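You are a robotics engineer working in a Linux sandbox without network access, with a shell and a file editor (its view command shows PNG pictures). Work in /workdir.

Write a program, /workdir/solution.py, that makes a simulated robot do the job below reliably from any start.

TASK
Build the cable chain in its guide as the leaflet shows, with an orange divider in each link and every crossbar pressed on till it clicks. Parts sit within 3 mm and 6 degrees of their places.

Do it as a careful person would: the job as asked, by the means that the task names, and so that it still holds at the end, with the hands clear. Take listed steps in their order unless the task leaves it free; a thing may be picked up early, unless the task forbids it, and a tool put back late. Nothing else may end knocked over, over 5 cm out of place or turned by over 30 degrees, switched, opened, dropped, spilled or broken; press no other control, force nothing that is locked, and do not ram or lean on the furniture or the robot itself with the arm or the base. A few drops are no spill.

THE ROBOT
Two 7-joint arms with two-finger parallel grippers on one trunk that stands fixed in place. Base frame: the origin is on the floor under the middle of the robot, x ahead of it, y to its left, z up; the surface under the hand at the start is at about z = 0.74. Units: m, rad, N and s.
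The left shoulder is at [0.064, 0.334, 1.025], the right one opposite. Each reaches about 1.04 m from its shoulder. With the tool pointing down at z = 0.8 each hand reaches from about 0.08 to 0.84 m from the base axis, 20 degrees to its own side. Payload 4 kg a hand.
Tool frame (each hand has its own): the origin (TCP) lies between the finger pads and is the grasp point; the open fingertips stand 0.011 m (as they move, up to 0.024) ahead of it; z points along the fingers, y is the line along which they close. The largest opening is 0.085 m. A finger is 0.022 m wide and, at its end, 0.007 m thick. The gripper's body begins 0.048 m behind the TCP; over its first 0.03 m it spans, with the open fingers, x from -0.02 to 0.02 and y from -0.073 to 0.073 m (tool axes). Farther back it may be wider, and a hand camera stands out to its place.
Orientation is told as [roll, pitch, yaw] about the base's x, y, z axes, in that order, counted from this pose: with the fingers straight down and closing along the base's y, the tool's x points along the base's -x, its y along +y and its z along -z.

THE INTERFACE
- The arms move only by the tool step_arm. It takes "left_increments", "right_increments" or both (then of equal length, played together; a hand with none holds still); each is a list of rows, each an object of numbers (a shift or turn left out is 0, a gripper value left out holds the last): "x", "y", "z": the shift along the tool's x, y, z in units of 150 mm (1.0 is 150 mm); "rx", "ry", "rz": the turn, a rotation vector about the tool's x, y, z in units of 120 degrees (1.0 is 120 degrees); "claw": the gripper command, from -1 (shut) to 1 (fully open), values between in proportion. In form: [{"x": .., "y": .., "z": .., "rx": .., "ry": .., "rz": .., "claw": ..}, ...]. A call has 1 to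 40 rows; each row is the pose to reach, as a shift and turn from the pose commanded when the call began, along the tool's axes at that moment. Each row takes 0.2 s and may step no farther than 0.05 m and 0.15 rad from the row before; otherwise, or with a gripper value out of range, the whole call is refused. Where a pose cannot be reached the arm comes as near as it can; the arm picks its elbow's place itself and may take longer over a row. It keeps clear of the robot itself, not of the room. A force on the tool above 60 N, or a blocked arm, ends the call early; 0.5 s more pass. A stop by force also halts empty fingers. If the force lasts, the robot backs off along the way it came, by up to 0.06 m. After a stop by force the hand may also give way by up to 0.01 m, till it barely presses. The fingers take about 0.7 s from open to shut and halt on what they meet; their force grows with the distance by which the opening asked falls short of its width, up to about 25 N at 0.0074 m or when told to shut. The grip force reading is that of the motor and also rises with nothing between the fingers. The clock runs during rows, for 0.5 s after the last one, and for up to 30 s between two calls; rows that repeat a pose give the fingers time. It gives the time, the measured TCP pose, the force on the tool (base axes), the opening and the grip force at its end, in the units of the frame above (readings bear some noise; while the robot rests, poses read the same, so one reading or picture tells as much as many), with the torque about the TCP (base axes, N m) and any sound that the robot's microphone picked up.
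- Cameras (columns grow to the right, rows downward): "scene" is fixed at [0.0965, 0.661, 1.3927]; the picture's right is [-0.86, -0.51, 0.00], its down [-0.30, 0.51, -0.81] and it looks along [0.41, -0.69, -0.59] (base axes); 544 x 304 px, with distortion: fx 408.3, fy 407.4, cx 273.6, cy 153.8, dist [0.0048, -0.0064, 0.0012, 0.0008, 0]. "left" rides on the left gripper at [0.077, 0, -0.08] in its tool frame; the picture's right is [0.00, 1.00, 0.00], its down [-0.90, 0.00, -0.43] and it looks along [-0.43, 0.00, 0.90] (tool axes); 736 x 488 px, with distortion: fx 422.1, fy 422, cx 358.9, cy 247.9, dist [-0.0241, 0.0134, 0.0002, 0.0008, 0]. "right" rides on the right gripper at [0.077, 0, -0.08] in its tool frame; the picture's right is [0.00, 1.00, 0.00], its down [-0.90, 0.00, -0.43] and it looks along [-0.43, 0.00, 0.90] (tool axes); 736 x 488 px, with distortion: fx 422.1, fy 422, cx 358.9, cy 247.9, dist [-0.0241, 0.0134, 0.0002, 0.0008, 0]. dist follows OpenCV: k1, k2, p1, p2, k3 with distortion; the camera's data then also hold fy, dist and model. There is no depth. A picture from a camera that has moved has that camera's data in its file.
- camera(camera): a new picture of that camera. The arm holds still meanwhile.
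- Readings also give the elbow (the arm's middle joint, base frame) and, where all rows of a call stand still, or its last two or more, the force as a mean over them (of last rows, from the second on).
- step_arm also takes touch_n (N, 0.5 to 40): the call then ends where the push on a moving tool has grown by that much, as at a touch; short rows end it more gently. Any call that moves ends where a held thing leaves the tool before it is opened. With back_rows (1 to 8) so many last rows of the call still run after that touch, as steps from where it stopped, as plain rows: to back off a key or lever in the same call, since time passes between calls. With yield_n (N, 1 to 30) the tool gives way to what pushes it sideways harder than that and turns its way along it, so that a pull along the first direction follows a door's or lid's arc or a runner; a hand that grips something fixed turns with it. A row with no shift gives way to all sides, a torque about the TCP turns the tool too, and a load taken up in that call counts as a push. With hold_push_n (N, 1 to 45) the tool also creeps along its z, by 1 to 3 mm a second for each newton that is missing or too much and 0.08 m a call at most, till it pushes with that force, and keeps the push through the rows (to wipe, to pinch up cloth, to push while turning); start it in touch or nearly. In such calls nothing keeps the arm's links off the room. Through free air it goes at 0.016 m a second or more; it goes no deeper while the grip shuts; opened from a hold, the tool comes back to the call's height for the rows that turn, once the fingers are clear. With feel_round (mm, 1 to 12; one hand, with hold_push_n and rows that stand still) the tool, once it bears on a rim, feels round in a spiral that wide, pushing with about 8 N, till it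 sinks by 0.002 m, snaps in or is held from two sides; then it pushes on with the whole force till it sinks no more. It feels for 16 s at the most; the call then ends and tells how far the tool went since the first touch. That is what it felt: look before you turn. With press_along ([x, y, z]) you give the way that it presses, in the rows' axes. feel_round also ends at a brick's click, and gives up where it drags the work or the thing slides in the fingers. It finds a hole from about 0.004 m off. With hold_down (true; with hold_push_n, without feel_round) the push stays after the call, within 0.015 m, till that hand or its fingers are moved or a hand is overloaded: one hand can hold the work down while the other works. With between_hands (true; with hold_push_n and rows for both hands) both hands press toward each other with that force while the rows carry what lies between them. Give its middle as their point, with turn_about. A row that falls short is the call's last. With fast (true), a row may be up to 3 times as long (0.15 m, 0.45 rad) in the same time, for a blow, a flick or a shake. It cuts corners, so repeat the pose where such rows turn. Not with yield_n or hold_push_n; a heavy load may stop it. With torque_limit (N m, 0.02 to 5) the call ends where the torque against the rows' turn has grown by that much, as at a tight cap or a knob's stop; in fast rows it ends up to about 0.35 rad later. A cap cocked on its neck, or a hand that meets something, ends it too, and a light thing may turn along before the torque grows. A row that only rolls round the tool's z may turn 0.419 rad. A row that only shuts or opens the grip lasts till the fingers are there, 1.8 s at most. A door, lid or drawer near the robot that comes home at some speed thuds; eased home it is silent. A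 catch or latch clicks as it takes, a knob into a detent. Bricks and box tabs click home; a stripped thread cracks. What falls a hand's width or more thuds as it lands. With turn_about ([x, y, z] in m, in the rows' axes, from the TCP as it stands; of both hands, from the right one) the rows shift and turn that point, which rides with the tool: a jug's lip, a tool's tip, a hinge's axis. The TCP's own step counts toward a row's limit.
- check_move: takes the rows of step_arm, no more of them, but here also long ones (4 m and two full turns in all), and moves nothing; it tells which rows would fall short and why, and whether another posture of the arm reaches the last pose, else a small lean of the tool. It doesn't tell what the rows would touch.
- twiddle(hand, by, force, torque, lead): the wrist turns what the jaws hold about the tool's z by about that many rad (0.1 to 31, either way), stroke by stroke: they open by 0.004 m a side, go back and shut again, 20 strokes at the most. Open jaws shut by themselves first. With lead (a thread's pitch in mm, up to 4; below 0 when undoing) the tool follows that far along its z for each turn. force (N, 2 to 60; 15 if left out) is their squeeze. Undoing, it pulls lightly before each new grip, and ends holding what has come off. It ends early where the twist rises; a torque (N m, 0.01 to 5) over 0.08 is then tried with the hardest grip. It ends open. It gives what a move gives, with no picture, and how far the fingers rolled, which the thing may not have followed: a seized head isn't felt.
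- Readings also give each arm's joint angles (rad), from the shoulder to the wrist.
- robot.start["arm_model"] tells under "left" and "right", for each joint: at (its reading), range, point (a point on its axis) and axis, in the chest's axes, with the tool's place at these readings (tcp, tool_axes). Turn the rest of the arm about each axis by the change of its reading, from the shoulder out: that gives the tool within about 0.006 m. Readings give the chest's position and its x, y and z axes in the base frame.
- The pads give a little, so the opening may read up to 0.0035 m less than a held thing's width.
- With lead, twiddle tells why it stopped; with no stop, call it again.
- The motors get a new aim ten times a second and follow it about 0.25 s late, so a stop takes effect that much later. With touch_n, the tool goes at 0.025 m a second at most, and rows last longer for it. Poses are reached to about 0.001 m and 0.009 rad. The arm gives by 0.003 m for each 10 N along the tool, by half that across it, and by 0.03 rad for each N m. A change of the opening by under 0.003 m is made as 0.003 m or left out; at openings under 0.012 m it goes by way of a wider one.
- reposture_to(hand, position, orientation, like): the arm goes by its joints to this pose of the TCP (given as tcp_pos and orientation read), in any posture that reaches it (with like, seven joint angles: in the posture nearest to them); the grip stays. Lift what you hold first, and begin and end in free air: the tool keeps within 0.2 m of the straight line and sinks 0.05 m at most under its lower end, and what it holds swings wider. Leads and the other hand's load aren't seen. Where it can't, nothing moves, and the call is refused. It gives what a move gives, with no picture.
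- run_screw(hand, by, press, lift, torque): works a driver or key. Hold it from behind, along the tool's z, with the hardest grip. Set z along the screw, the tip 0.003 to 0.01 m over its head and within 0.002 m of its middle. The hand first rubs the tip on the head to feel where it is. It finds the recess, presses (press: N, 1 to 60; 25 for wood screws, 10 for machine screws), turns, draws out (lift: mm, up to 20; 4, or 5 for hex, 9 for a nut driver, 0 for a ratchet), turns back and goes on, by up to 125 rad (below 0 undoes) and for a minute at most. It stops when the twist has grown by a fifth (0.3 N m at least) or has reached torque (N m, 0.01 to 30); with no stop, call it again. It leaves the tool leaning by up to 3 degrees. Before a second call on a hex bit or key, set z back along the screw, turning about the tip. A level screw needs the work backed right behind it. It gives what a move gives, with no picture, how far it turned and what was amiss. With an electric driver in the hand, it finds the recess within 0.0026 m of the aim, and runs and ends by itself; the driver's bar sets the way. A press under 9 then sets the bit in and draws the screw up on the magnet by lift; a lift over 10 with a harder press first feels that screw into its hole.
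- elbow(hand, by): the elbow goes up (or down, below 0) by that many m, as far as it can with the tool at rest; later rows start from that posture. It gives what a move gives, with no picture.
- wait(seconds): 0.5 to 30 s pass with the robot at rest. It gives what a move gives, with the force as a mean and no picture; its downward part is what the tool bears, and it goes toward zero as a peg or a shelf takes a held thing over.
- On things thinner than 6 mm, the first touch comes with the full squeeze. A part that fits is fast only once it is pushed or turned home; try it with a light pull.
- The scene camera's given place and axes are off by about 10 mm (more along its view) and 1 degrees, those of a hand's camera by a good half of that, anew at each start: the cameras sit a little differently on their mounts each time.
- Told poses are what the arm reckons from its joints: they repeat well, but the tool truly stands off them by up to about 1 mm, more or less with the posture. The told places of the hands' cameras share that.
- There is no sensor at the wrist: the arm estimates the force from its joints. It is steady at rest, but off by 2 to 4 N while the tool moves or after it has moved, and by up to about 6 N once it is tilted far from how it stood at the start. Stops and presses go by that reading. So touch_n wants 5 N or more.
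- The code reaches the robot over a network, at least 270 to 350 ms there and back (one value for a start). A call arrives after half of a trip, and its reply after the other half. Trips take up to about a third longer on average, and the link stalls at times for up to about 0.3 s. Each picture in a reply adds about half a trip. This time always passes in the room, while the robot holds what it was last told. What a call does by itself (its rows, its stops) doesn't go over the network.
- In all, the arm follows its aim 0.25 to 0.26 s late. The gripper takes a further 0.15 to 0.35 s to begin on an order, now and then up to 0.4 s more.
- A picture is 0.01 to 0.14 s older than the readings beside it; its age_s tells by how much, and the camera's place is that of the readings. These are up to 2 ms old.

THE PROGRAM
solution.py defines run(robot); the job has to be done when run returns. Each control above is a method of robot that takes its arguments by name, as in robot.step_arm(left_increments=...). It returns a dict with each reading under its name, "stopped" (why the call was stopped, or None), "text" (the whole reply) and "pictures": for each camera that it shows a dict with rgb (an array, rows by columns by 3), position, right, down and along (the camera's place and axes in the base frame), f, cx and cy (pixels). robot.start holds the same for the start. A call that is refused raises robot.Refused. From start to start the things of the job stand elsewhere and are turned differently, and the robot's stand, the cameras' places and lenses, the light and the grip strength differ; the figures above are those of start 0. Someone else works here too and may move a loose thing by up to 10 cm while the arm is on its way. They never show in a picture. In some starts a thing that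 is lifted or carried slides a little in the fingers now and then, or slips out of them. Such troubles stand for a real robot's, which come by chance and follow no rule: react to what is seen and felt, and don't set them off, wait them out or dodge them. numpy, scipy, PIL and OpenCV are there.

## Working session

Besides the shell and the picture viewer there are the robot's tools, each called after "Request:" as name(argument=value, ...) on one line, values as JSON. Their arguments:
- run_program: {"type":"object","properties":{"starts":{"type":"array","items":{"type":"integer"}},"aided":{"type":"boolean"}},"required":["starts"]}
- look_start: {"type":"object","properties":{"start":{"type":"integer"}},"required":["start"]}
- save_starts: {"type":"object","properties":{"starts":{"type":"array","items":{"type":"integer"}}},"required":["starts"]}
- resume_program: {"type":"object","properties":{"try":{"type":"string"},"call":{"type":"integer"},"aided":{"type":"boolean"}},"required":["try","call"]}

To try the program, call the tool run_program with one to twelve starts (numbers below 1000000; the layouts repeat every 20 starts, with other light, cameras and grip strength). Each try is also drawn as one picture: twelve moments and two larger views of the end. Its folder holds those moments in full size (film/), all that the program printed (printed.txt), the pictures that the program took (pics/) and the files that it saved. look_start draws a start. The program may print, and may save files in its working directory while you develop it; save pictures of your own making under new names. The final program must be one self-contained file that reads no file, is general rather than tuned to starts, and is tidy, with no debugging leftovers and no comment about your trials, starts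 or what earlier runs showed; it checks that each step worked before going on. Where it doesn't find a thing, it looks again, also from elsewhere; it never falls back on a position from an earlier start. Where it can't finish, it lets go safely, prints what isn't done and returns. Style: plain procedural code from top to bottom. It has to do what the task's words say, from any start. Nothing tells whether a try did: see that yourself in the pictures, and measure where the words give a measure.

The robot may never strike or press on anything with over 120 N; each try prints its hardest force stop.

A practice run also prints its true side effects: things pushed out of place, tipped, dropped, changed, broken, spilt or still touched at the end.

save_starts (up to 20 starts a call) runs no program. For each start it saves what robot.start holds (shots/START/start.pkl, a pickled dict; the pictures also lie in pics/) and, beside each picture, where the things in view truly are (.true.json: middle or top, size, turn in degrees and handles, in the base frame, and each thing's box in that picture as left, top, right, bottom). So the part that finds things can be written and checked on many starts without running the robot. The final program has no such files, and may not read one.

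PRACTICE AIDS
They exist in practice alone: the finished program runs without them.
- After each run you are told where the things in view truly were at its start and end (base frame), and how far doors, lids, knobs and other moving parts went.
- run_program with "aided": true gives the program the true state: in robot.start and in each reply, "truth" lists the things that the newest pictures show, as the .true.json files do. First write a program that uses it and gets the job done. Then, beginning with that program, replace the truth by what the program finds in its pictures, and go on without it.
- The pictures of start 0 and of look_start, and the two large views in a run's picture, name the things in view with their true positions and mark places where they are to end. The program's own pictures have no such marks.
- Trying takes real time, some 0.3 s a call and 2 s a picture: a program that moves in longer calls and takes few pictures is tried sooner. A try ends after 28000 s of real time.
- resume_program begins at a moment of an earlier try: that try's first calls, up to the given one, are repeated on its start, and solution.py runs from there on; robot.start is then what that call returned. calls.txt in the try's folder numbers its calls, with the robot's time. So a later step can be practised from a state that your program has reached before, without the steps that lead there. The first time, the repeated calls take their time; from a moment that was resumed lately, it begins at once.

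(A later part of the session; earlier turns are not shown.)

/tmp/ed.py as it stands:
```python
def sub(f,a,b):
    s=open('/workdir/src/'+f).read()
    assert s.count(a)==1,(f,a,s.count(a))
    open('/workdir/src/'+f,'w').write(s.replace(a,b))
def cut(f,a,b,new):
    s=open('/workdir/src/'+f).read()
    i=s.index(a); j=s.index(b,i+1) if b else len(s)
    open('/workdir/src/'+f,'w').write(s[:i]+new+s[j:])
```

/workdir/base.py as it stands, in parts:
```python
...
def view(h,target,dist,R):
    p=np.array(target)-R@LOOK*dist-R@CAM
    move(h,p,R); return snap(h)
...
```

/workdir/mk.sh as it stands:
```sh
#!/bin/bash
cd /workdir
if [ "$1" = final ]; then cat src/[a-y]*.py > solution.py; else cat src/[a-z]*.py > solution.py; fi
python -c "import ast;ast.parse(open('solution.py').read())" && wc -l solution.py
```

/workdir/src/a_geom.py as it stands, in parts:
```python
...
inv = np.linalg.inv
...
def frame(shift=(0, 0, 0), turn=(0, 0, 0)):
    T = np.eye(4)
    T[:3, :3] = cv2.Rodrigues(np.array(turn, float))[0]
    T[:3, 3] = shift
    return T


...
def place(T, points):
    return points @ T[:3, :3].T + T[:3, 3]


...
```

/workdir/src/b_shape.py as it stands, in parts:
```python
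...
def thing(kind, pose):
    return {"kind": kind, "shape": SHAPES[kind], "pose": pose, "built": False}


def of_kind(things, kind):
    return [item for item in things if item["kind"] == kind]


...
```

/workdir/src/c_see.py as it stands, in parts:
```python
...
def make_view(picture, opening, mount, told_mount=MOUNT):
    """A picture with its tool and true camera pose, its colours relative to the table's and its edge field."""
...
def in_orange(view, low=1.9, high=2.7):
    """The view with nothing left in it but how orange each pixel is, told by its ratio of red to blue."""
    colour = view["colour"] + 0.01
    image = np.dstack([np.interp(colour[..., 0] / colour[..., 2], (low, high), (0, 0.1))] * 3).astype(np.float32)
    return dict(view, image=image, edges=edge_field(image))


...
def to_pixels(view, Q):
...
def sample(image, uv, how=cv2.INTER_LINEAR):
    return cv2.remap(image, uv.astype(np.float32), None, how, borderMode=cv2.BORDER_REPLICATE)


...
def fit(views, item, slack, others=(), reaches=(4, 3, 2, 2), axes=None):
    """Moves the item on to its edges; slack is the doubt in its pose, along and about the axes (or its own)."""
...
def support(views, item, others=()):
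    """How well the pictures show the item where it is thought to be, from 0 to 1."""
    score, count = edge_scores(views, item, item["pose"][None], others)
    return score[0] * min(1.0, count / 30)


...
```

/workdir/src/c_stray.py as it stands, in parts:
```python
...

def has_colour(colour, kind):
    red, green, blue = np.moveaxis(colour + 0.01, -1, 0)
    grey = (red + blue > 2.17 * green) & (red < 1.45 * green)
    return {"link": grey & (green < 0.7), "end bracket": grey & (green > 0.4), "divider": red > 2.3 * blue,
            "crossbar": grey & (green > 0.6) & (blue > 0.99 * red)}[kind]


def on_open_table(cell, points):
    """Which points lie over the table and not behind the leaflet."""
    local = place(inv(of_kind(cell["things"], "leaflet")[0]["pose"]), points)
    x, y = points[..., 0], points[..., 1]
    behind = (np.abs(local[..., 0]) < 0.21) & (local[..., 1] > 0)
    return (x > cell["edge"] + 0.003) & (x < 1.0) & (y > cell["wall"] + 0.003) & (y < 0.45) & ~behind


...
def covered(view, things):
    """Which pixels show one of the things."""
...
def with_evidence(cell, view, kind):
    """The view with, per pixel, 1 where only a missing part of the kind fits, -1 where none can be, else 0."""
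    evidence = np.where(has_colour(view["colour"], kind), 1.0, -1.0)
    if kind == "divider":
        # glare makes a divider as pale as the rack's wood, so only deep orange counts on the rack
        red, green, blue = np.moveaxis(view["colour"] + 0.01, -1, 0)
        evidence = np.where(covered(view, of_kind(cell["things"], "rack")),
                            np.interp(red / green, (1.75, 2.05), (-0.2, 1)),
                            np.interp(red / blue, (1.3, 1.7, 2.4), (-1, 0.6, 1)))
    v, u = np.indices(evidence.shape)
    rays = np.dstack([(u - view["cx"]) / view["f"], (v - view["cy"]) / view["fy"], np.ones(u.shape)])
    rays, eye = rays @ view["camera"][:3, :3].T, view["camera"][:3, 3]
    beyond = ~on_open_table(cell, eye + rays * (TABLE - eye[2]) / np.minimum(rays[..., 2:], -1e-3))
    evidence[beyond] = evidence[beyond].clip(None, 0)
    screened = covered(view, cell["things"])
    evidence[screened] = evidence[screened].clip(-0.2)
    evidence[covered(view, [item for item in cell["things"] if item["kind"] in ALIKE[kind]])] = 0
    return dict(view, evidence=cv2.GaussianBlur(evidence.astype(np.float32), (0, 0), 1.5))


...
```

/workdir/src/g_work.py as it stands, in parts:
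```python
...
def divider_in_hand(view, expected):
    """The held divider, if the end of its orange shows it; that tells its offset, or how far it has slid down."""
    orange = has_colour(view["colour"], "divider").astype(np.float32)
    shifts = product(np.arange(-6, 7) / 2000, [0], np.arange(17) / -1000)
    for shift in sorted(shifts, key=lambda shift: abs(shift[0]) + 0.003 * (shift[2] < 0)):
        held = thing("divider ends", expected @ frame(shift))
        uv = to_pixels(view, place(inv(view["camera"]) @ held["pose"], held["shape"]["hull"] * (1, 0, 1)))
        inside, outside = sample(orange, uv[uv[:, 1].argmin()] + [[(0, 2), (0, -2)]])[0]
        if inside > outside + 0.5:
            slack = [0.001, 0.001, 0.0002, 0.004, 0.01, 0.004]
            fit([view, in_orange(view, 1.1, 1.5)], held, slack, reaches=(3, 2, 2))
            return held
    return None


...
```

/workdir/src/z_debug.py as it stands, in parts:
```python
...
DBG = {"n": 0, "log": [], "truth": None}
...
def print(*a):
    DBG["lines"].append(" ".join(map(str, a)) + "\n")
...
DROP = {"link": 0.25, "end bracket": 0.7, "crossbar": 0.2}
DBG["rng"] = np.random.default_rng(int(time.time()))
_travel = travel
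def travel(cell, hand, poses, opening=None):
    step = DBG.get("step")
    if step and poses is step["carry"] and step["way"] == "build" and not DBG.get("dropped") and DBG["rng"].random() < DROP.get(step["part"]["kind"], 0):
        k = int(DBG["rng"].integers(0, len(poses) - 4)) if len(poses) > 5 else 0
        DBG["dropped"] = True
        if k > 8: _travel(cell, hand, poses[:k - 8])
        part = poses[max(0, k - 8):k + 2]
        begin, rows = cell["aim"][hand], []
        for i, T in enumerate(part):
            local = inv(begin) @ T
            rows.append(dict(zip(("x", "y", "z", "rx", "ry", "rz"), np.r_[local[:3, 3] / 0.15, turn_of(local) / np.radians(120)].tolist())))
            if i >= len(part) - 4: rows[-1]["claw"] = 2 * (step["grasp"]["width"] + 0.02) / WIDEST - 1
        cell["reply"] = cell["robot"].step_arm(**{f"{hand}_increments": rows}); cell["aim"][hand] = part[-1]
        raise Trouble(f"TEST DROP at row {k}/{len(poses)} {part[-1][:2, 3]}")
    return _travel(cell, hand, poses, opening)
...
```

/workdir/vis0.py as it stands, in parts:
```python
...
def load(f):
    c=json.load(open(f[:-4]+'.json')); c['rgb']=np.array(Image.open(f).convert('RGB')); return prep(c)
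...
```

View /workdir/v/a.png

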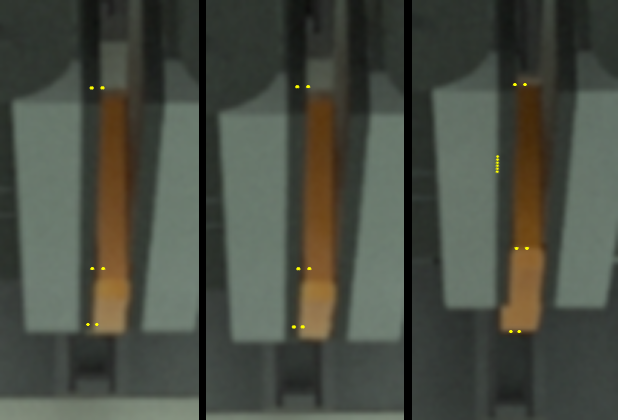

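```bash
cd /workdir && cat > t32.py <<'EOF'
from lib import *
np.set_printoptions(precision=2)
D=[e for e in pickle.load(open('v/held.pkl','rb')) if e['kind']=='divider ends']
def dih(view, expected, th):
    c=view['colour']+0.01; orange = (c[...,0]>th*c[...,2]).astype(np.float32)
    shifts = product(np.arange(-6, 7) / 2000, [0], np.arange(17) / -1000)
    for shift in sorted(shifts, key=lambda shift: abs(shift[0]) + 0.003 * (shift[2] < 0)):
        held = thing("divider ends", expected @ frame(shift))
        uv = to_pixels(view, place(inv(view["camera"]) @ held["pose"], held["shape"]["hull"] * (1, 0, 1)))
        inside, outside = sample(orange, uv[uv[:, 1].argmin()] + [[(0, 2), (0, -2)]])[0]
        if inside > outside + 0.5:
            slack = [0.001, 0.001, 0.0002, 0.004, 0.01, 0.004]
            fit([view, in_orange(view, 1.1, 1.5)], held, slack, reaches=(3, 2, 2))
            e=uv[uv[:, 1].argmin()]; c=sample(view['colour'],e+np.array([[(0,5),(0,-5),(0,-10)]]))[0]+0.01
            return (inv(expected)@held['pose'])[:3,3]*1000, support([view],held), c[:,0]/c[:,2]
R=[]
for e in D:
    v=make_view(e['pic'],e['opening'],e['mount']); exp=v['tool']@inv(e['grasp'])
    a,b=dih(v,exp,2.3),dih(v,exp,1.55)
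    if b: R.append(np.r_[b[1],b[2]])
    if a is None or b is None or np.abs(a[0]-b[0]).max()>0.4 or b[1]<0.42 or abs(b[0][2])>0.5: print(e['name'],e['n'],a and a[:2],b)
print(np.percentile(R,[0,2,10,50,90,98,100],axis=0).T)
EOF
python t32.py
```

```text
015_start1000 29 (array([-0.33, -0.07,  0.  ]), np.float64(0.41377655892081155)) (array([-0.33, -0.07,  0.  ]), np.float64(0.41377655892081155), array([4.42, 1.02, 1.04], dtype=float32))
017_start53 83 (array([ -0.03,  -0.37, -14.04]), np.float64(0.635264961876194)) (array([ -0.56,  -0.23, -14.96]), np.float64(0.6411662560300937), array([5.33, 1.05, 1.11], dtype=float32))
026_start103 53 (array([ 0.39,  0.  , -0.05]), np.float64(0.40002382932252767)) (array([ 0.39,  0.  , -0.05]), np.float64(0.40002382932252767), array([5.69, 1.12, 1.14], dtype=float32))
028_start134 126 (array([-0.08, -0.  ,  0.05]), np.float64(0.41602971520610793)) (array([-0.74, -0.  ,  0.  ]), np.float64(0.7097919190745948), array([2.69, 1.04, 1.04], dtype=float32))
[[0.4  0.47 0.61 0.72 0.82 0.86 0.88]
 [2.45 3.03 3.67 5.12 6.1  6.57 7.45]
 [0.95 0.98 1.   1.06 1.14 1.24 1.47]
 [0.92 0.97 1.   1.07 1.2  1.36 1.84]]
```

```bash
cd /workdir && python - <<'EOF'
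import sys; sys.path.insert(0,'/tmp')
from ed import *
sub('g_work.py','''    orange = has_colour(view["colour"], "divider").astype(np.float32)
''','''    orange = (view["colour"][..., 0] > 1.6 * view["colour"][..., 2] + 0.006).astype(np.float32)
''')
cut('c_stray.py','def has_colour(','def on_open_table(','')
cut('c_stray.py','''    evidence = np.where(has_colour''','''    v, u = np.indices''','''    red, green, blue = np.moveaxis(view["colour"] + 0.01, -1, 0)
    if kind == "divider":
        # glare makes a divider as pale as the rack's wood, so only deep orange counts on the rack
        evidence = np.where(covered(view, of_kind(cell["things"], "rack")),
                            np.interp(red / green, (1.75, 2.05), (-0.2, 1)),
                            np.interp(red / blue, (1.3, 1.7, 2.4), (-1, 0.6, 1)))
    else:
        shade = {"link": green < 0.7, "end bracket": green > 0.4, "crossbar": (green > 0.6) & (blue > 0.99 * red)}
        evidence = np.where((red + blue > 2.17 * green) & (red < 1.45 * green) & shade[kind], 1.0, -1.0)
''')
sub('z_debug.py','''        DBG["dropped"] = True
''','''        if AT_END: k = len(poses) - 2 - int(DBG["rng"].integers(0, 2))
        DBG["dropped"] = True
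''')
sub('z_debug.py','''DBG["rng"] =''','''AT_END = True
DBG["rng"] =''')
EOF
grep -n has_colour src/*.py; sed -i 's/^DROP = .*/DROP = {"link": 0.25, "end bracket": 0.5, "crossbar": 0.3, "divider": 0.3}/' src/z_debug.py && ./mk.sh
```

```text
1871 solution.py
```

Request:
run_program(starts=[146,148,149], aided=true)

```text
start 146: the program ran to its end; ended at 1634 s after 590 calls; force stops 0; side effects: none; picture: runs/029_start146/film.png
truly, at the start (base frame, m): chain link middle [0.415, 0.139, 0.757], turned -36.0 degrees; divider middle [0.463, -0.346, 0.763], turned -82.0 degrees; chain link middle [0.443, 0.27, 0.757], turned 107.0 degrees; divider middle [0.505, -0.34, 0.763], turned -82.0 degrees; chain link middle [0.419, -0.028, 0.757], turned 124.0 degrees; divider middle [0.546, -0.334, 0.763], turned -82.0 degrees; chain link middle [0.463, -0.162, 0.757], turned 91.0 degrees; divider middle [0.588, -0.329, 0.763], turned -82.0 degrees; chain link middle [0.363, -0.257, 0.757], turned -163.0 degrees; divider middle [0.63, -0.323, 0.763], turned -82.0 degrees; end bracket middle [0.62, 0.244, 0.757], turned 35.0 degrees; crossbar middle [0.348, -0.343, 0.747], turned -55.0 degrees; crossbar middle [0.494, -0.417, 0.747], turned -122.0 degrees; crossbar middle [0.654, -0.415, 0.747], turned 142.0 degrees; crossbar middle [0.557, -0.484, 0.747], turned -112.0 degrees; crossbar middle [0.633, -0.159, 0.747], turned 91.0 degrees
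truly, at the end (base frame, m): chain link middle [0.553, 0.005, 0.761], turned -90.0 degrees; divider middle [0.553, -0.192, 0.763], turned -90.0 degrees; chain link middle [0.553, 0.062, 0.761], turned -90.0 degrees; divider middle [0.552, -0.136, 0.763], turned -90.0 degrees; chain link middle [0.553, -0.051, 0.761], turned -90.0 degrees; divider middle [0.553, -0.079, 0.763], turned -90.0 degrees; chain link middle [0.553, -0.107, 0.761], turned -90.0 degrees; divider middle [0.552, -0.023, 0.763], turned -90.0 degrees; chain link middle [0.553, -0.163, 0.761], turned -90.0 degrees; divider middle [0.553, 0.034, 0.763], turned -90.0 degrees; end bracket middle [0.552, -0.213, 0.761], turned -90.0 degrees; crossbar middle [0.553, -0.023, 0.776], turned -90.0 degrees; crossbar middle [0.553, -0.135, 0.776], turned -90.0 degrees; crossbar middle [0.553, -0.079, 0.776], turned 90.0 degrees; crossbar middle [0.553, -0.191, 0.776], turned -90.0 degrees; crossbar middle [0.553, 0.034, 0.776], turned 90.0 degrees
end bracket 1: TEST DROP at row 21/23 [ 0.55 -0.2 ]
crossbar 1: TEST DROP at row 4/6 [0.55 0.03]
crossbar 4: TEST DROP at row 8/11 [ 0.52 -0.13]
The chain is built.

start 148: the program ran to its end; ended at 1734 s after 650 calls; force stops 0; side effects: none; picture: runs/029_start148/film.png
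truly, at the start (base frame, m): chain link middle [0.507, 0.196, 0.757], turned 56.0 degrees; divider middle [0.493, -0.322, 0.763], turned -90.0 degrees; chain link middle [0.536, 0.04, 0.757], turned 3.0 degrees; divider middle [0.535, -0.322, 0.763], turned -90.0 degrees; chain link middle [0.5, -0.052, 0.757], turned -174.0 degrees; divider middle [0.577, -0.322, 0.763], turned -90.0 degrees; chain link middle [0.509, -0.154, 0.757], turned -175.0 degrees; divider middle [0.619, -0.323, 0.763], turned -90.0 degrees; chain link middle [0.557, -0.256, 0.757], turned 179.0 degrees; divider middle [0.661, -0.323, 0.763], turned -90.0 degrees; end bracket middle [0.621, 0.212, 0.757], turned -122.0 degrees; crossbar middle [0.672, -0.386, 0.747], turned -126.0 degrees; crossbar middle [0.824, -0.361, 0.747], turned 130.0 degrees; crossbar middle [0.429, -0.336, 0.747], turned -21.0 degrees; crossbar middle [0.571, -0.401, 0.747], turned -178.0 degrees; crossbar middle [0.762, -0.316, 0.747], turned -162.0 degrees
truly, at the end (base frame, m): chain link middle [0.653, 0.062, 0.761], turned -89.0 degrees; divider middle [0.654, 0.034, 0.763], turned -90.0 degrees; chain link middle [0.654, 0.006, 0.761], turned -90.0 degrees; chain link middle [0.654, -0.05, 0.761], turned -90.0 degrees; divider middle [0.654, -0.078, 0.763], turned -90.0 degrees; chain link middle [0.654, -0.107, 0.761], turned -90.0 degrees; chain link middle [0.654, -0.163, 0.761], turned -89.0 degrees; crossbar middle [0.654, -0.078, 0.776], turned -90.0 degrees; crossbar middle [0.654, 0.034, 0.776], turned -90.0 degrees; oak sample middle [0.508, 0.39, 0.748], turned -4.0 degrees; brown mailer right inner wall middle [0.548, 0.494, 0.741], turned to 0.0 degrees (shut 90.0, open 0.0); brown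 mailer right front ear middle [0.462, 0.57, 0.741], turned to -0.0 degrees (shut 90.0, open 0.0); brown mailer right wall top middle [0.548, 0.527, 0.741], turned to 0.0 degrees (shut 90.0, open 0.0); divider rest middle [0.576, -0.322, 0.748], turned -90.0 degrees; brown mailer right outer wall middle [0.548, 0.561, 0.741], turned to -0.0 degrees (shut 90.0, open 0.0); walnut sample middle [0.648, 0.39, 0.748], turned 3.0 degrees
truly, parts that move: brown mailer right inner wall turns from 90 (shut) to 0 (open) degrees: 0 at the start, 0 to 0 on the way, 0 at the end; brown mailer right front ear turns from 90 (shut) to 0 (open) degrees: -0 at the start, -0 to -0 on the way, -0 at the end; brown mailer right wall top turns from 90 (shut) to 0 (open) degrees: 0 at the start, 0 to 0 on the way, 0 at the end; brown mailer right outer wall turns from 90 (shut) to 0 (open) degrees: -0 at the start, -0 to -0 on the way, -0 at the end
link 2: the link is no longer where it was
divider 1: TEST DROP at row 11/14 [0.62 0.03]
divider 3: TEST DROP at row 9/11 [ 0.65 -0.08]
crossbar 2: TEST DROP at row 39/42 [ 0.62 -0.02]
crossbar 3: TEST DROP at row 20/23 [ 0.62 -0.08]
The chain is built.

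start 149: the program ran to its end; ended at 2320 s after 838 calls; force stops 0; side effects: none; picture: runs/029_start149/film.png
truly, at the start (base frame, m): chain link middle [0.45, 0.241, 0.757], turned -37.0 degrees; divider middle [0.463, -0.274, 0.763], turned -88.0 degrees; chain link middle [0.484, 0.08, 0.757], turned 148.0 degrees; divider middle [0.505, -0.273, 0.763], turned -88.0 degrees; chain link middle [0.463, -0.015, 0.757], turned 178.0 degrees; divider middle [0.547, -0.271, 0.763], turned -88.0 degrees; chain link middle [0.397, -0.102, 0.757], turned 170.0 degrees; divider middle [0.589, -0.269, 0.763], turned -88.0 degrees; chain link middle [0.465, -0.202, 0.757], turned 178.0 degrees; divider middle [0.631, -0.268, 0.763], turned -88.0 degrees; end bracket middle [0.702, 0.325, 0.757], turned 167.0 degrees; crossbar middle [0.375, -0.197, 0.747], turned 23.0 degrees; crossbar middle [0.824, -0.412, 0.747], turned 48.0 degrees; crossbar middle [0.486, -0.407, 0.747], turned -62.0 degrees; crossbar middle [0.696, -0.25, 0.747], turned 6.0 degrees; crossbar middle [0.388, -0.35, 0.747], turned -17.0 degrees
truly, at the end (base frame, m): chain link middle [0.603, 0.113, 0.761], turned -90.0 degrees; divider middle [0.603, -0.139, 0.763], turned -90.0 degrees; chain link middle [0.604, 0.057, 0.761], turned -90.0 degrees; divider middle [0.604, -0.082, 0.763], turned -90.0 degrees; chain link middle [0.604, 0.001, 0.761], turned -90.0 degrees; divider middle [0.604, -0.027, 0.763], turned -90.0 degrees; chain link middle [0.604, -0.055, 0.761], turned -90.0 degrees; divider middle [0.604, 0.029, 0.763], turned -91.0 degrees; chain link middle [0.604, -0.111, 0.761], turned -90.0 degrees; divider middle [0.604, 0.084, 0.763],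 turned -90.0 degrees; end bracket middle [0.603, -0.161, 0.761], turned -90.0 degrees; crossbar middle [0.603, 0.085, 0.776], turned 90.0 degrees; crossbar middle [0.604, -0.139, 0.776], turned 90.0 degrees; crossbar middle [0.604, -0.083, 0.776], turned -90.0 degrees; crossbar middle [0.604, 0.029, 0.776], turned -90.0 degrees; crossbar middle [0.604, -0.027, 0.776], turned -90.0 degrees
divider 1: TEST DROP at row 12/15 [0.57 0.08]
divider 1: the left arm was stopped: stopped in row 5 (left hand): the held thing left the tool; the commanded pose is now the measured one
divider 1: the right arm was stopped: stopped in row 6 (right hand): the held thing left the tool; the commanded pose is now the measured one
divider 3: TEST DROP at row 8/10 [ 0.6  -0.03]
crossbar 2: TEST DROP at row 16/19 [0.57 0.03]
crossbar 3: TEST DROP at row 38/41 [ 0.57 -0.03]
The chain is built.
```

```bash
cd /workdir && ls && cat mk.sh && wc -l src/*.py && cat src/a_geom.py src/b_shape.py
```

```text
base.py
dims.py
e1.py
e2.py
e3.py
e4.py
e5.py
g1.pkl
g1.py
g2.pkl
g2.py
g3.py
g4.pkl
g4.py
g5.py
g6.py
k1.py
k2.py
keep_026.py
lib.py
mk.sh
mkexp.py
mont.py
mounts.pkl
pads.pkl
pics
runs
shots
solution.py
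src
start0
t1.py
t10.py
t11.py
t12.py
t13.py
t14.py
t15.py
t16.py
t17.py
t2.py
t20.py
t21.py
t22.py
t23.py
t24.py
t25.py
t26.py
t27.py
t28.py
t29.py
t3.py
t30.py
t31.py
t32.py
t4.py
t5.py
t6.py
t7.py
t8.py
t9.py
top.py
tr.py
v
vis0.py
why.py
worlds.pkl
x_survey.py
#!/bin/bash
cd /workdir
if [ "$1" = final ]; then cat src/[a-y]*.py > solution.py; else cat src/[a-z]*.py > solution.py; fi
python -c "import ast;ast.parse(open('solution.py').read())" && wc -l solution.py
  115 src/a_geom.py
  165 src/b_shape.py
  372 src/c_see.py
  141 src/c_stray.py
   71 src/d_arm.py
   76 src/e_move.py
  363 src/f_plan.py
  460 src/g_work.py
  108 src/z_debug.py
 1871 total
"""Builds the cable chain: five links, the end bracket, five dividers, five crossbars.

Poses are 4x4 matrices. Shapes are written in millimetres, all else is in metres.
"""
from itertools import product

import cv2
import numpy as np
from scipy import fft
from scipy.spatial import ConvexHull, cKDTree
from scipy.spatial.transform import Rotation

inv = np.linalg.inv
norm = np.linalg.norm
HANDS = ("left", "right")
TABLE = 0.740
WIDEST = 0.085
TOOL_DOWN = np.diag([-1.0, 1.0, -1.0, 1.0])
MOUNT = np.array([[0, -0.903, -0.4296, 0.077], [1, 0, 0, 0], [0, -0.4296, 0.903, -0.0804], [0, 0, 0, 1]])
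EDGE = 0.03
CORNERS = np.array(list(product((0, 1), (2, 3), (4, 5))))
CELL = 0.0025
MAP_X, MAP_Y = (0.2, 1.099), (-0.65, 0.469)
LAYERS = (0.002, 0.013, 0.035, 0.265)
ON_TABLE = [0.01, 0.01, 1e-4, 2e-4, 2e-4, 0.1]


# ---------------------------------------------------------------- poses

def frame(shift=(0, 0, 0), turn=(0, 0, 0)):
    T = np.eye(4)
    T[:3, :3] = cv2.Rodrigues(np.array(turn, float))[0]
    T[:3, 3] = shift
    return T


def flat(x, y, z, yaw):
    return frame((x, y, z), (0, 0, yaw))


def tool_at(x, y, z, yaw=0.0, lean=0.0):
    """Tool pose; yaw is where the camera looks, lean swings the fingers that way."""
    return flat(x, y, z, yaw) @ frame(turn=(0, -lean, 0)) @ TOOL_DOWN


def raised(T, by):
    return frame((0, 0, by)) @ T


def at_height(T, z):
    return raised(T, z - T[2, 3])


def turn_of(R):
    return Rotation.from_matrix(R[:3, :3]).as_rotvec()


def tilt_of(T):
    return np.arccos(np.clip(T[2, 2], -1, 1))


def wrap(angle):
    return (angle + np.pi) % (2 * np.pi) - np.pi


def place(T, points):
    return points @ T[:3, :3].T + T[:3, 3]


def adjoint(T):
    """The matrix that carries a small shift and turn from the frame T into the frame that T is told in."""
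    return np.block([[T[:3, :3], np.cross(T[:3, 3], T[:3, :3].T).T], [np.zeros((3, 3)), T[:3, :3]]])


def apart(A, B):
    """Distance and angle between two poses."""
    return norm(A[:3, 3] - B[:3, 3]), norm(turn_of(A[:3, :3].T @ B[:3, :3]))


def mean_pose(poses):
    return frame(np.mean(poses, axis=0)[:3, 3], Rotation.from_matrix(np.array(poses)[:, :3, :3]).mean().as_rotvec())


def between(A, B, step, turn):
    """Poses from A (left out) to B in steps no longer than given."""
    distance, angle = apart(A, B)
    count = max(1, int(np.ceil(max(distance / step, angle / turn))))
    w = turn_of(A[:3, :3].T @ B[:3, :3])
    poses = []
    for s in np.arange(1, count + 1) / count:
        T = A @ frame(turn=w * s)
        T[:3, 3] = A[:3, 3] + (B[:3, 3] - A[:3, 3]) * s
        poses.append(T)
    return poses


def heading(T):
    """Yaw of a tool pose, told by its closing axis."""
    return np.arctan2(-T[0, 1], T[1, 1])


def swing(A, B, long_way=False):
    """Tool poses from A (left out) to B that turn about the vertical the short or the long way round."""
    yaw = wrap(heading(B) - heading(A))
    if long_way:
        yaw -= np.copysign(2 * np.pi, yaw)
    rest = turn_of((flat(0, 0, 0, yaw) @ A)[:3, :3].T @ B[:3, :3])
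    shift = B[:3, 3] - A[:3, 3]
    count = int(max(norm(shift) / 0.04, (abs(yaw) + norm(rest)) / 0.14)) + 1
    poses = []
    for s in np.arange(1, count + 1) / count:
        T = flat(0, 0, 0, yaw * s) @ A @ frame(turn=rest * s)
        T[:3, 3] = A[:3, 3] + shift * s
        poses.append(T)
    return poses


# ---------------------------------------------------------------- shapes

def box(x0, x1, y0, y1, z0, z1):
    return [(x, y, z) for x in (x0, x1) for y in (y0, y1) for z in (z0, z1)]


def plate(profile, y0, y1):
    return [(x, y, z) for x, z in profile for y in (y0, y1)]


def rail(profile, x0, x1):
    return [(x, y, z) for y, z in profile for x in (x0, x1)]


def pairs(*solids):
    return [s for solid in solids for s in (solid, [(x, -y, z) for x, y, z in solid])]


def hook_plates(slot, back):
    """Both side plates with a slot open downward at x = slot, reaching back to x = back."""
    a, b = slot - 4.2, slot + 4.2
    nose = [(a, 5), (a - 3.2, 0), (a - 6, 0), (a - 10.5, 7), (a - 11.8, 17), (a - 10.5, 27),
            (a - 5.1, 33.4), (a, 33.4)]
    body = [(b, 5), (b + 3, 0), (back, 0), (back, 33.4), (b, 33.4)]
    return pairs(plate(nose, 26, 29), box(a, b, 26, 29, 21, 33.4), plate(body, 26, 29))


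def pin_plates(pin, back, z):
    """Both inner plates with their pins at x = pin, standing at height z."""
    side = [(back, 0), (pin + 10.3, 0), (pin + 14, 5), (pin + 16, 17), (pin + 14, 29),
            (pin + 10.3, 34), (back, 34)]
    stud = [(pin + 3.5 * np.cos(a), 17 + 3.5 * np.sin(a)) for a in np.arange(16) * np.pi / 8]
    solids = pairs(plate(side, 22.5, 25.5), plate(stud, 25.5, 28.5))
    return [[(x, y, h + z) for x, y, h in solid] for solid in solids]


def faces_of(solids):
    return [np.unique(ConvexHull(np.array(s) / 1000).equations.round(7), axis=0) for s in solids]


def make_shape(solids, step=0.002):
    """Faces, points along the sharp edges and points over the surface of a union of convex solids."""
    faces, points, ways, skin = faces_of(solids), [], [], []
    for solid in solids:
        corners = np.array(solid) / 1000
        hull = ConvexHull(corners)
        for i, triangle in enumerate(hull.simplices):
            for k, other in enumerate(hull.neighbors[i]):
                if other > i and hull.equations[i, :3] @ hull.equations[other, :3] < 0.9:
                    a, b = corners[np.delete(triangle, k)]
                    count = int(norm(b - a) / step)
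                    points += [a + (b - a) * (n + 0.5) / count for n in range(count)]
                    ways += [(b - a) / norm(b - a)] * count
            a, b, c = corners[triangle]
            count = int(max(norm(b - a), norm(c - a)) / step) + 1
            u, v = np.mgrid[:count + 1, :count + 1].reshape(2, -1, 1) / count
            skin.append((a + u * (b - a) + v * (c - a))[(u + v).ravel() < 1.001])
    points, ways, skin = np.array(points), np.array(ways), np.vstack(skin)
    across = np.cross(ways, [0.31, 0.57, 0.76])
    across /= norm(across, axis=1)[:, None]
    angles = (np.arange(36) * np.pi / 18 + 0.01)[:, None, None]
    ring = points + 1e-4 * (np.cos(angles) * across + np.sin(angles) * np.cross(ways, across))
    filled = np.any([(ring @ F[:, :3].T + F[:, 3]).max(-1) < 1e-6 for F in faces], axis=0).mean(0)
    once = np.sort(np.unique((points / 3e-4).round(), axis=0, return_index=True)[1])
    sharp = once[(filled[once] < 0.44) | ((filled[once] > 0.6) & (filled[once] < 0.9))]
    skin = skin[np.unique((skin / (1.5 * step)).round(), axis=0, return_index=True)[1]]
    corners = np.vstack(solids) / 1000
    return {"faces": faces, "points": points[sharp], "ways": ways[sharp], "skin": skin, "step": step,
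            "solids": [np.array(solid) / 1000 for solid in solids], "hull": corners[ConvexHull(corners).vertices],
            "middle": skin.mean(0), "low": corners.min(0), "high": corners.max(0),
            "radius": norm(corners, axis=1).max()}


def line_shape(lines, step=0.001):
    """A shape that is known only by some edges."""
    points, ways = [], []
    for a, b in np.array(lines) / 1000:
        count = int(norm(b - a) / step)
        points += [a + (b - a) * (n + 0.5) / count for n in range(count)]
        ways += [(b - a) / norm(b - a)] * count
    return {"points": np.array(points), "ways": np.array(ways), "step": step}


PAD_LINES = [[(-10.97, 42.73, -22), (-10.98, 42.77, 5)], [(-7, 42.7, 10.44), (6, 42.7, 10.45)],
             [(10.98, 44.22, -25), (10.94, 44.27, 5)], [(10.97, 49.36, -25), (10.93, 49.39, 5)],
             [(10.8, 44.5, 7.45), (10.8, 48.6, 7.45)], [(11.15, 45, -27.17), (11.15, 48.7, -27.17)]]
DIVIDER = [(-8.5, 0), (8.5, 0), (10, 1.5), (10, 28.5), (8.5, 30), (-8.5, 30), (-10, 28.5), (-10, 1.5)]
SHAPES = {
    "link": make_shape(
        pin_plates(28, -10.2, 0) + hook_plates(-28, -10.2)
        + pairs(box(-10.2, 9.9, 25.5, 29, 0, 34),
                rail([(2.4, 3.8), (5.3, 3.8), (5.3, 12), (3.45, 12), (2.4, 10)], 14.4, 41.5))
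        + [box(14.4, 41.5, -22.5, 22.5, 0, 3.8), box(14.4, 16.9, -2.4, 2.4, 3.8, 12),
           box(39, 41.5, -2.4, 2.4, 3.8, 12)]),
    "end bracket": make_shape(
        hook_plates(-22, -4) + [box(-4, 1, -29, 29, 0, 34), box(1, 38, -29, 29, 0, 3)]),
    "divider": make_shape([plate(DIVIDER, -2, 2)], 0.001),
    "divider ends": dict(make_shape([plate(DIVIDER, -2, 2)], 0.001), **line_shape(
        4 * [[(x, -1.01, z), (x, 1.01, z)] for x, z in DIVIDER if z in (1.5, 30)]
        + pairs([(10, 2, 1.5), (10, 2, 7.5)], [(-10, 2, 1.5), (-10, 2, 7.5)]))),
    "crossbar": make_shape(
        [box(-9, 9, -29, 29, 10, 14)]
        + pairs(rail([(17.7, 0), (20, 0), (22.2, 4), (22.2, 10), (17.7, 10)], -8, 8)), 0.0015),
    "guide": make_shape(
        pin_plates(0, -18.5, 4) + pairs(rail([(30, 4), (34, 4), (34, 11), (32, 11), (30, 7.5)], -50, 360))
        + [box(-28, -18.5, -29, 29, 4, 38), box(-50, 360, -34, 34, 0, 4)]),
    "rack": make_shape(
        [box(-20, 20, -100, 100, 0, 8)]
        + [box(-20, 20, 42 * k + y, 42 * k + y + 5.7, 8, 16) for k in range(-2, 3) for y in (-8.5, 2.8)]),
    "pads": dict(line_shape(pairs(*PAD_LINES)), faces=[], radius=0.06),
    "leaflet": make_shape([rail([(0, 0), (0.9, 0), (148.9, 265), (148, 265)], -210, 210)], 0.006),
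}


def thing(kind, pose):
    return {"kind": kind, "shape": SHAPES[kind], "pose": pose, "built": False}


def of_kind(things, kind):
    return [item for item in things if item["kind"] == kind]


def middle_of(item):
    return place(item["pose"], item["shape"]["middle"])


def foot(shape, pose):
    """Height of the shape's lowest point."""
    return place(pose, shape["hull"])[:, 2].min()


def on_table(shape, turned, x, y):
    """The pose that is turned like the given one and touches the table, with the shape's middle over x, y."""
    pose = frame((x, y, 0) - place(turned, shape["middle"])) @ turned
    return raised(pose, TABLE - foot(shape, pose))


def settled(shape, pose):
    """The pose turned the way in which the shape comes to rest when it is let go on the table."""
    ways = np.array([(0, 0, 0)] + [(np.cos(a), np.sin(a), 0) for a in np.radians(np.arange(360))])
    for step in (0.02, 0.005, 0.001):
        ups = Rotation.from_rotvec(step * ways).as_matrix()[:, 2]
        while best := (ups @ pose[:3, :3] @ (shape["hull"] - shape["middle"]).T).min(1).argmax():
            pose = frame(turn=step * ways[best]) @ pose
    return pose


def tip_ahead(opening):
    """How far the fingertips stand ahead of the TCP."""
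    return np.sqrt(0.057 ** 2 - (opening / 2 - 0.0058) ** 2) - 0.0333 + 0.0002


def gripper_boxes(opening):
    """Boxes round the gripper in the tool frame, pads first, as rows of x0 x1 y0 y1 z0 z1."""
    w, tip = 500 * opening, 1000 * tip_ahead(opening)
    finger = [(-11, 11, w, w + 6.5, tip - 37.5, tip), (-7.5, 7.5, w + 6.5, w + 12, tip - 37.5, tip - 6),
              (-15, 15, w - 8, w + 31, -50, tip - 37.5)]
    sides = [b for x0, x1, y0, y1, z0, z1 in finger
             for b in ((x0, x1, y0, y1, z0, z1), (x0, x1, -y1, -y0, z0, z1))]
    half = max(w + 31, 68)
    body = [(-14, 14, -half, half, -86, -45), (-20, 20, -42, 42, -95, -45), (-36, 36, -36, 36, -200, -88),
            (-56, 95, -18, 18, -122, -76), (36, 76, -44, 44, -162, -130)]
    return np.array(sides + body) / 1000
```

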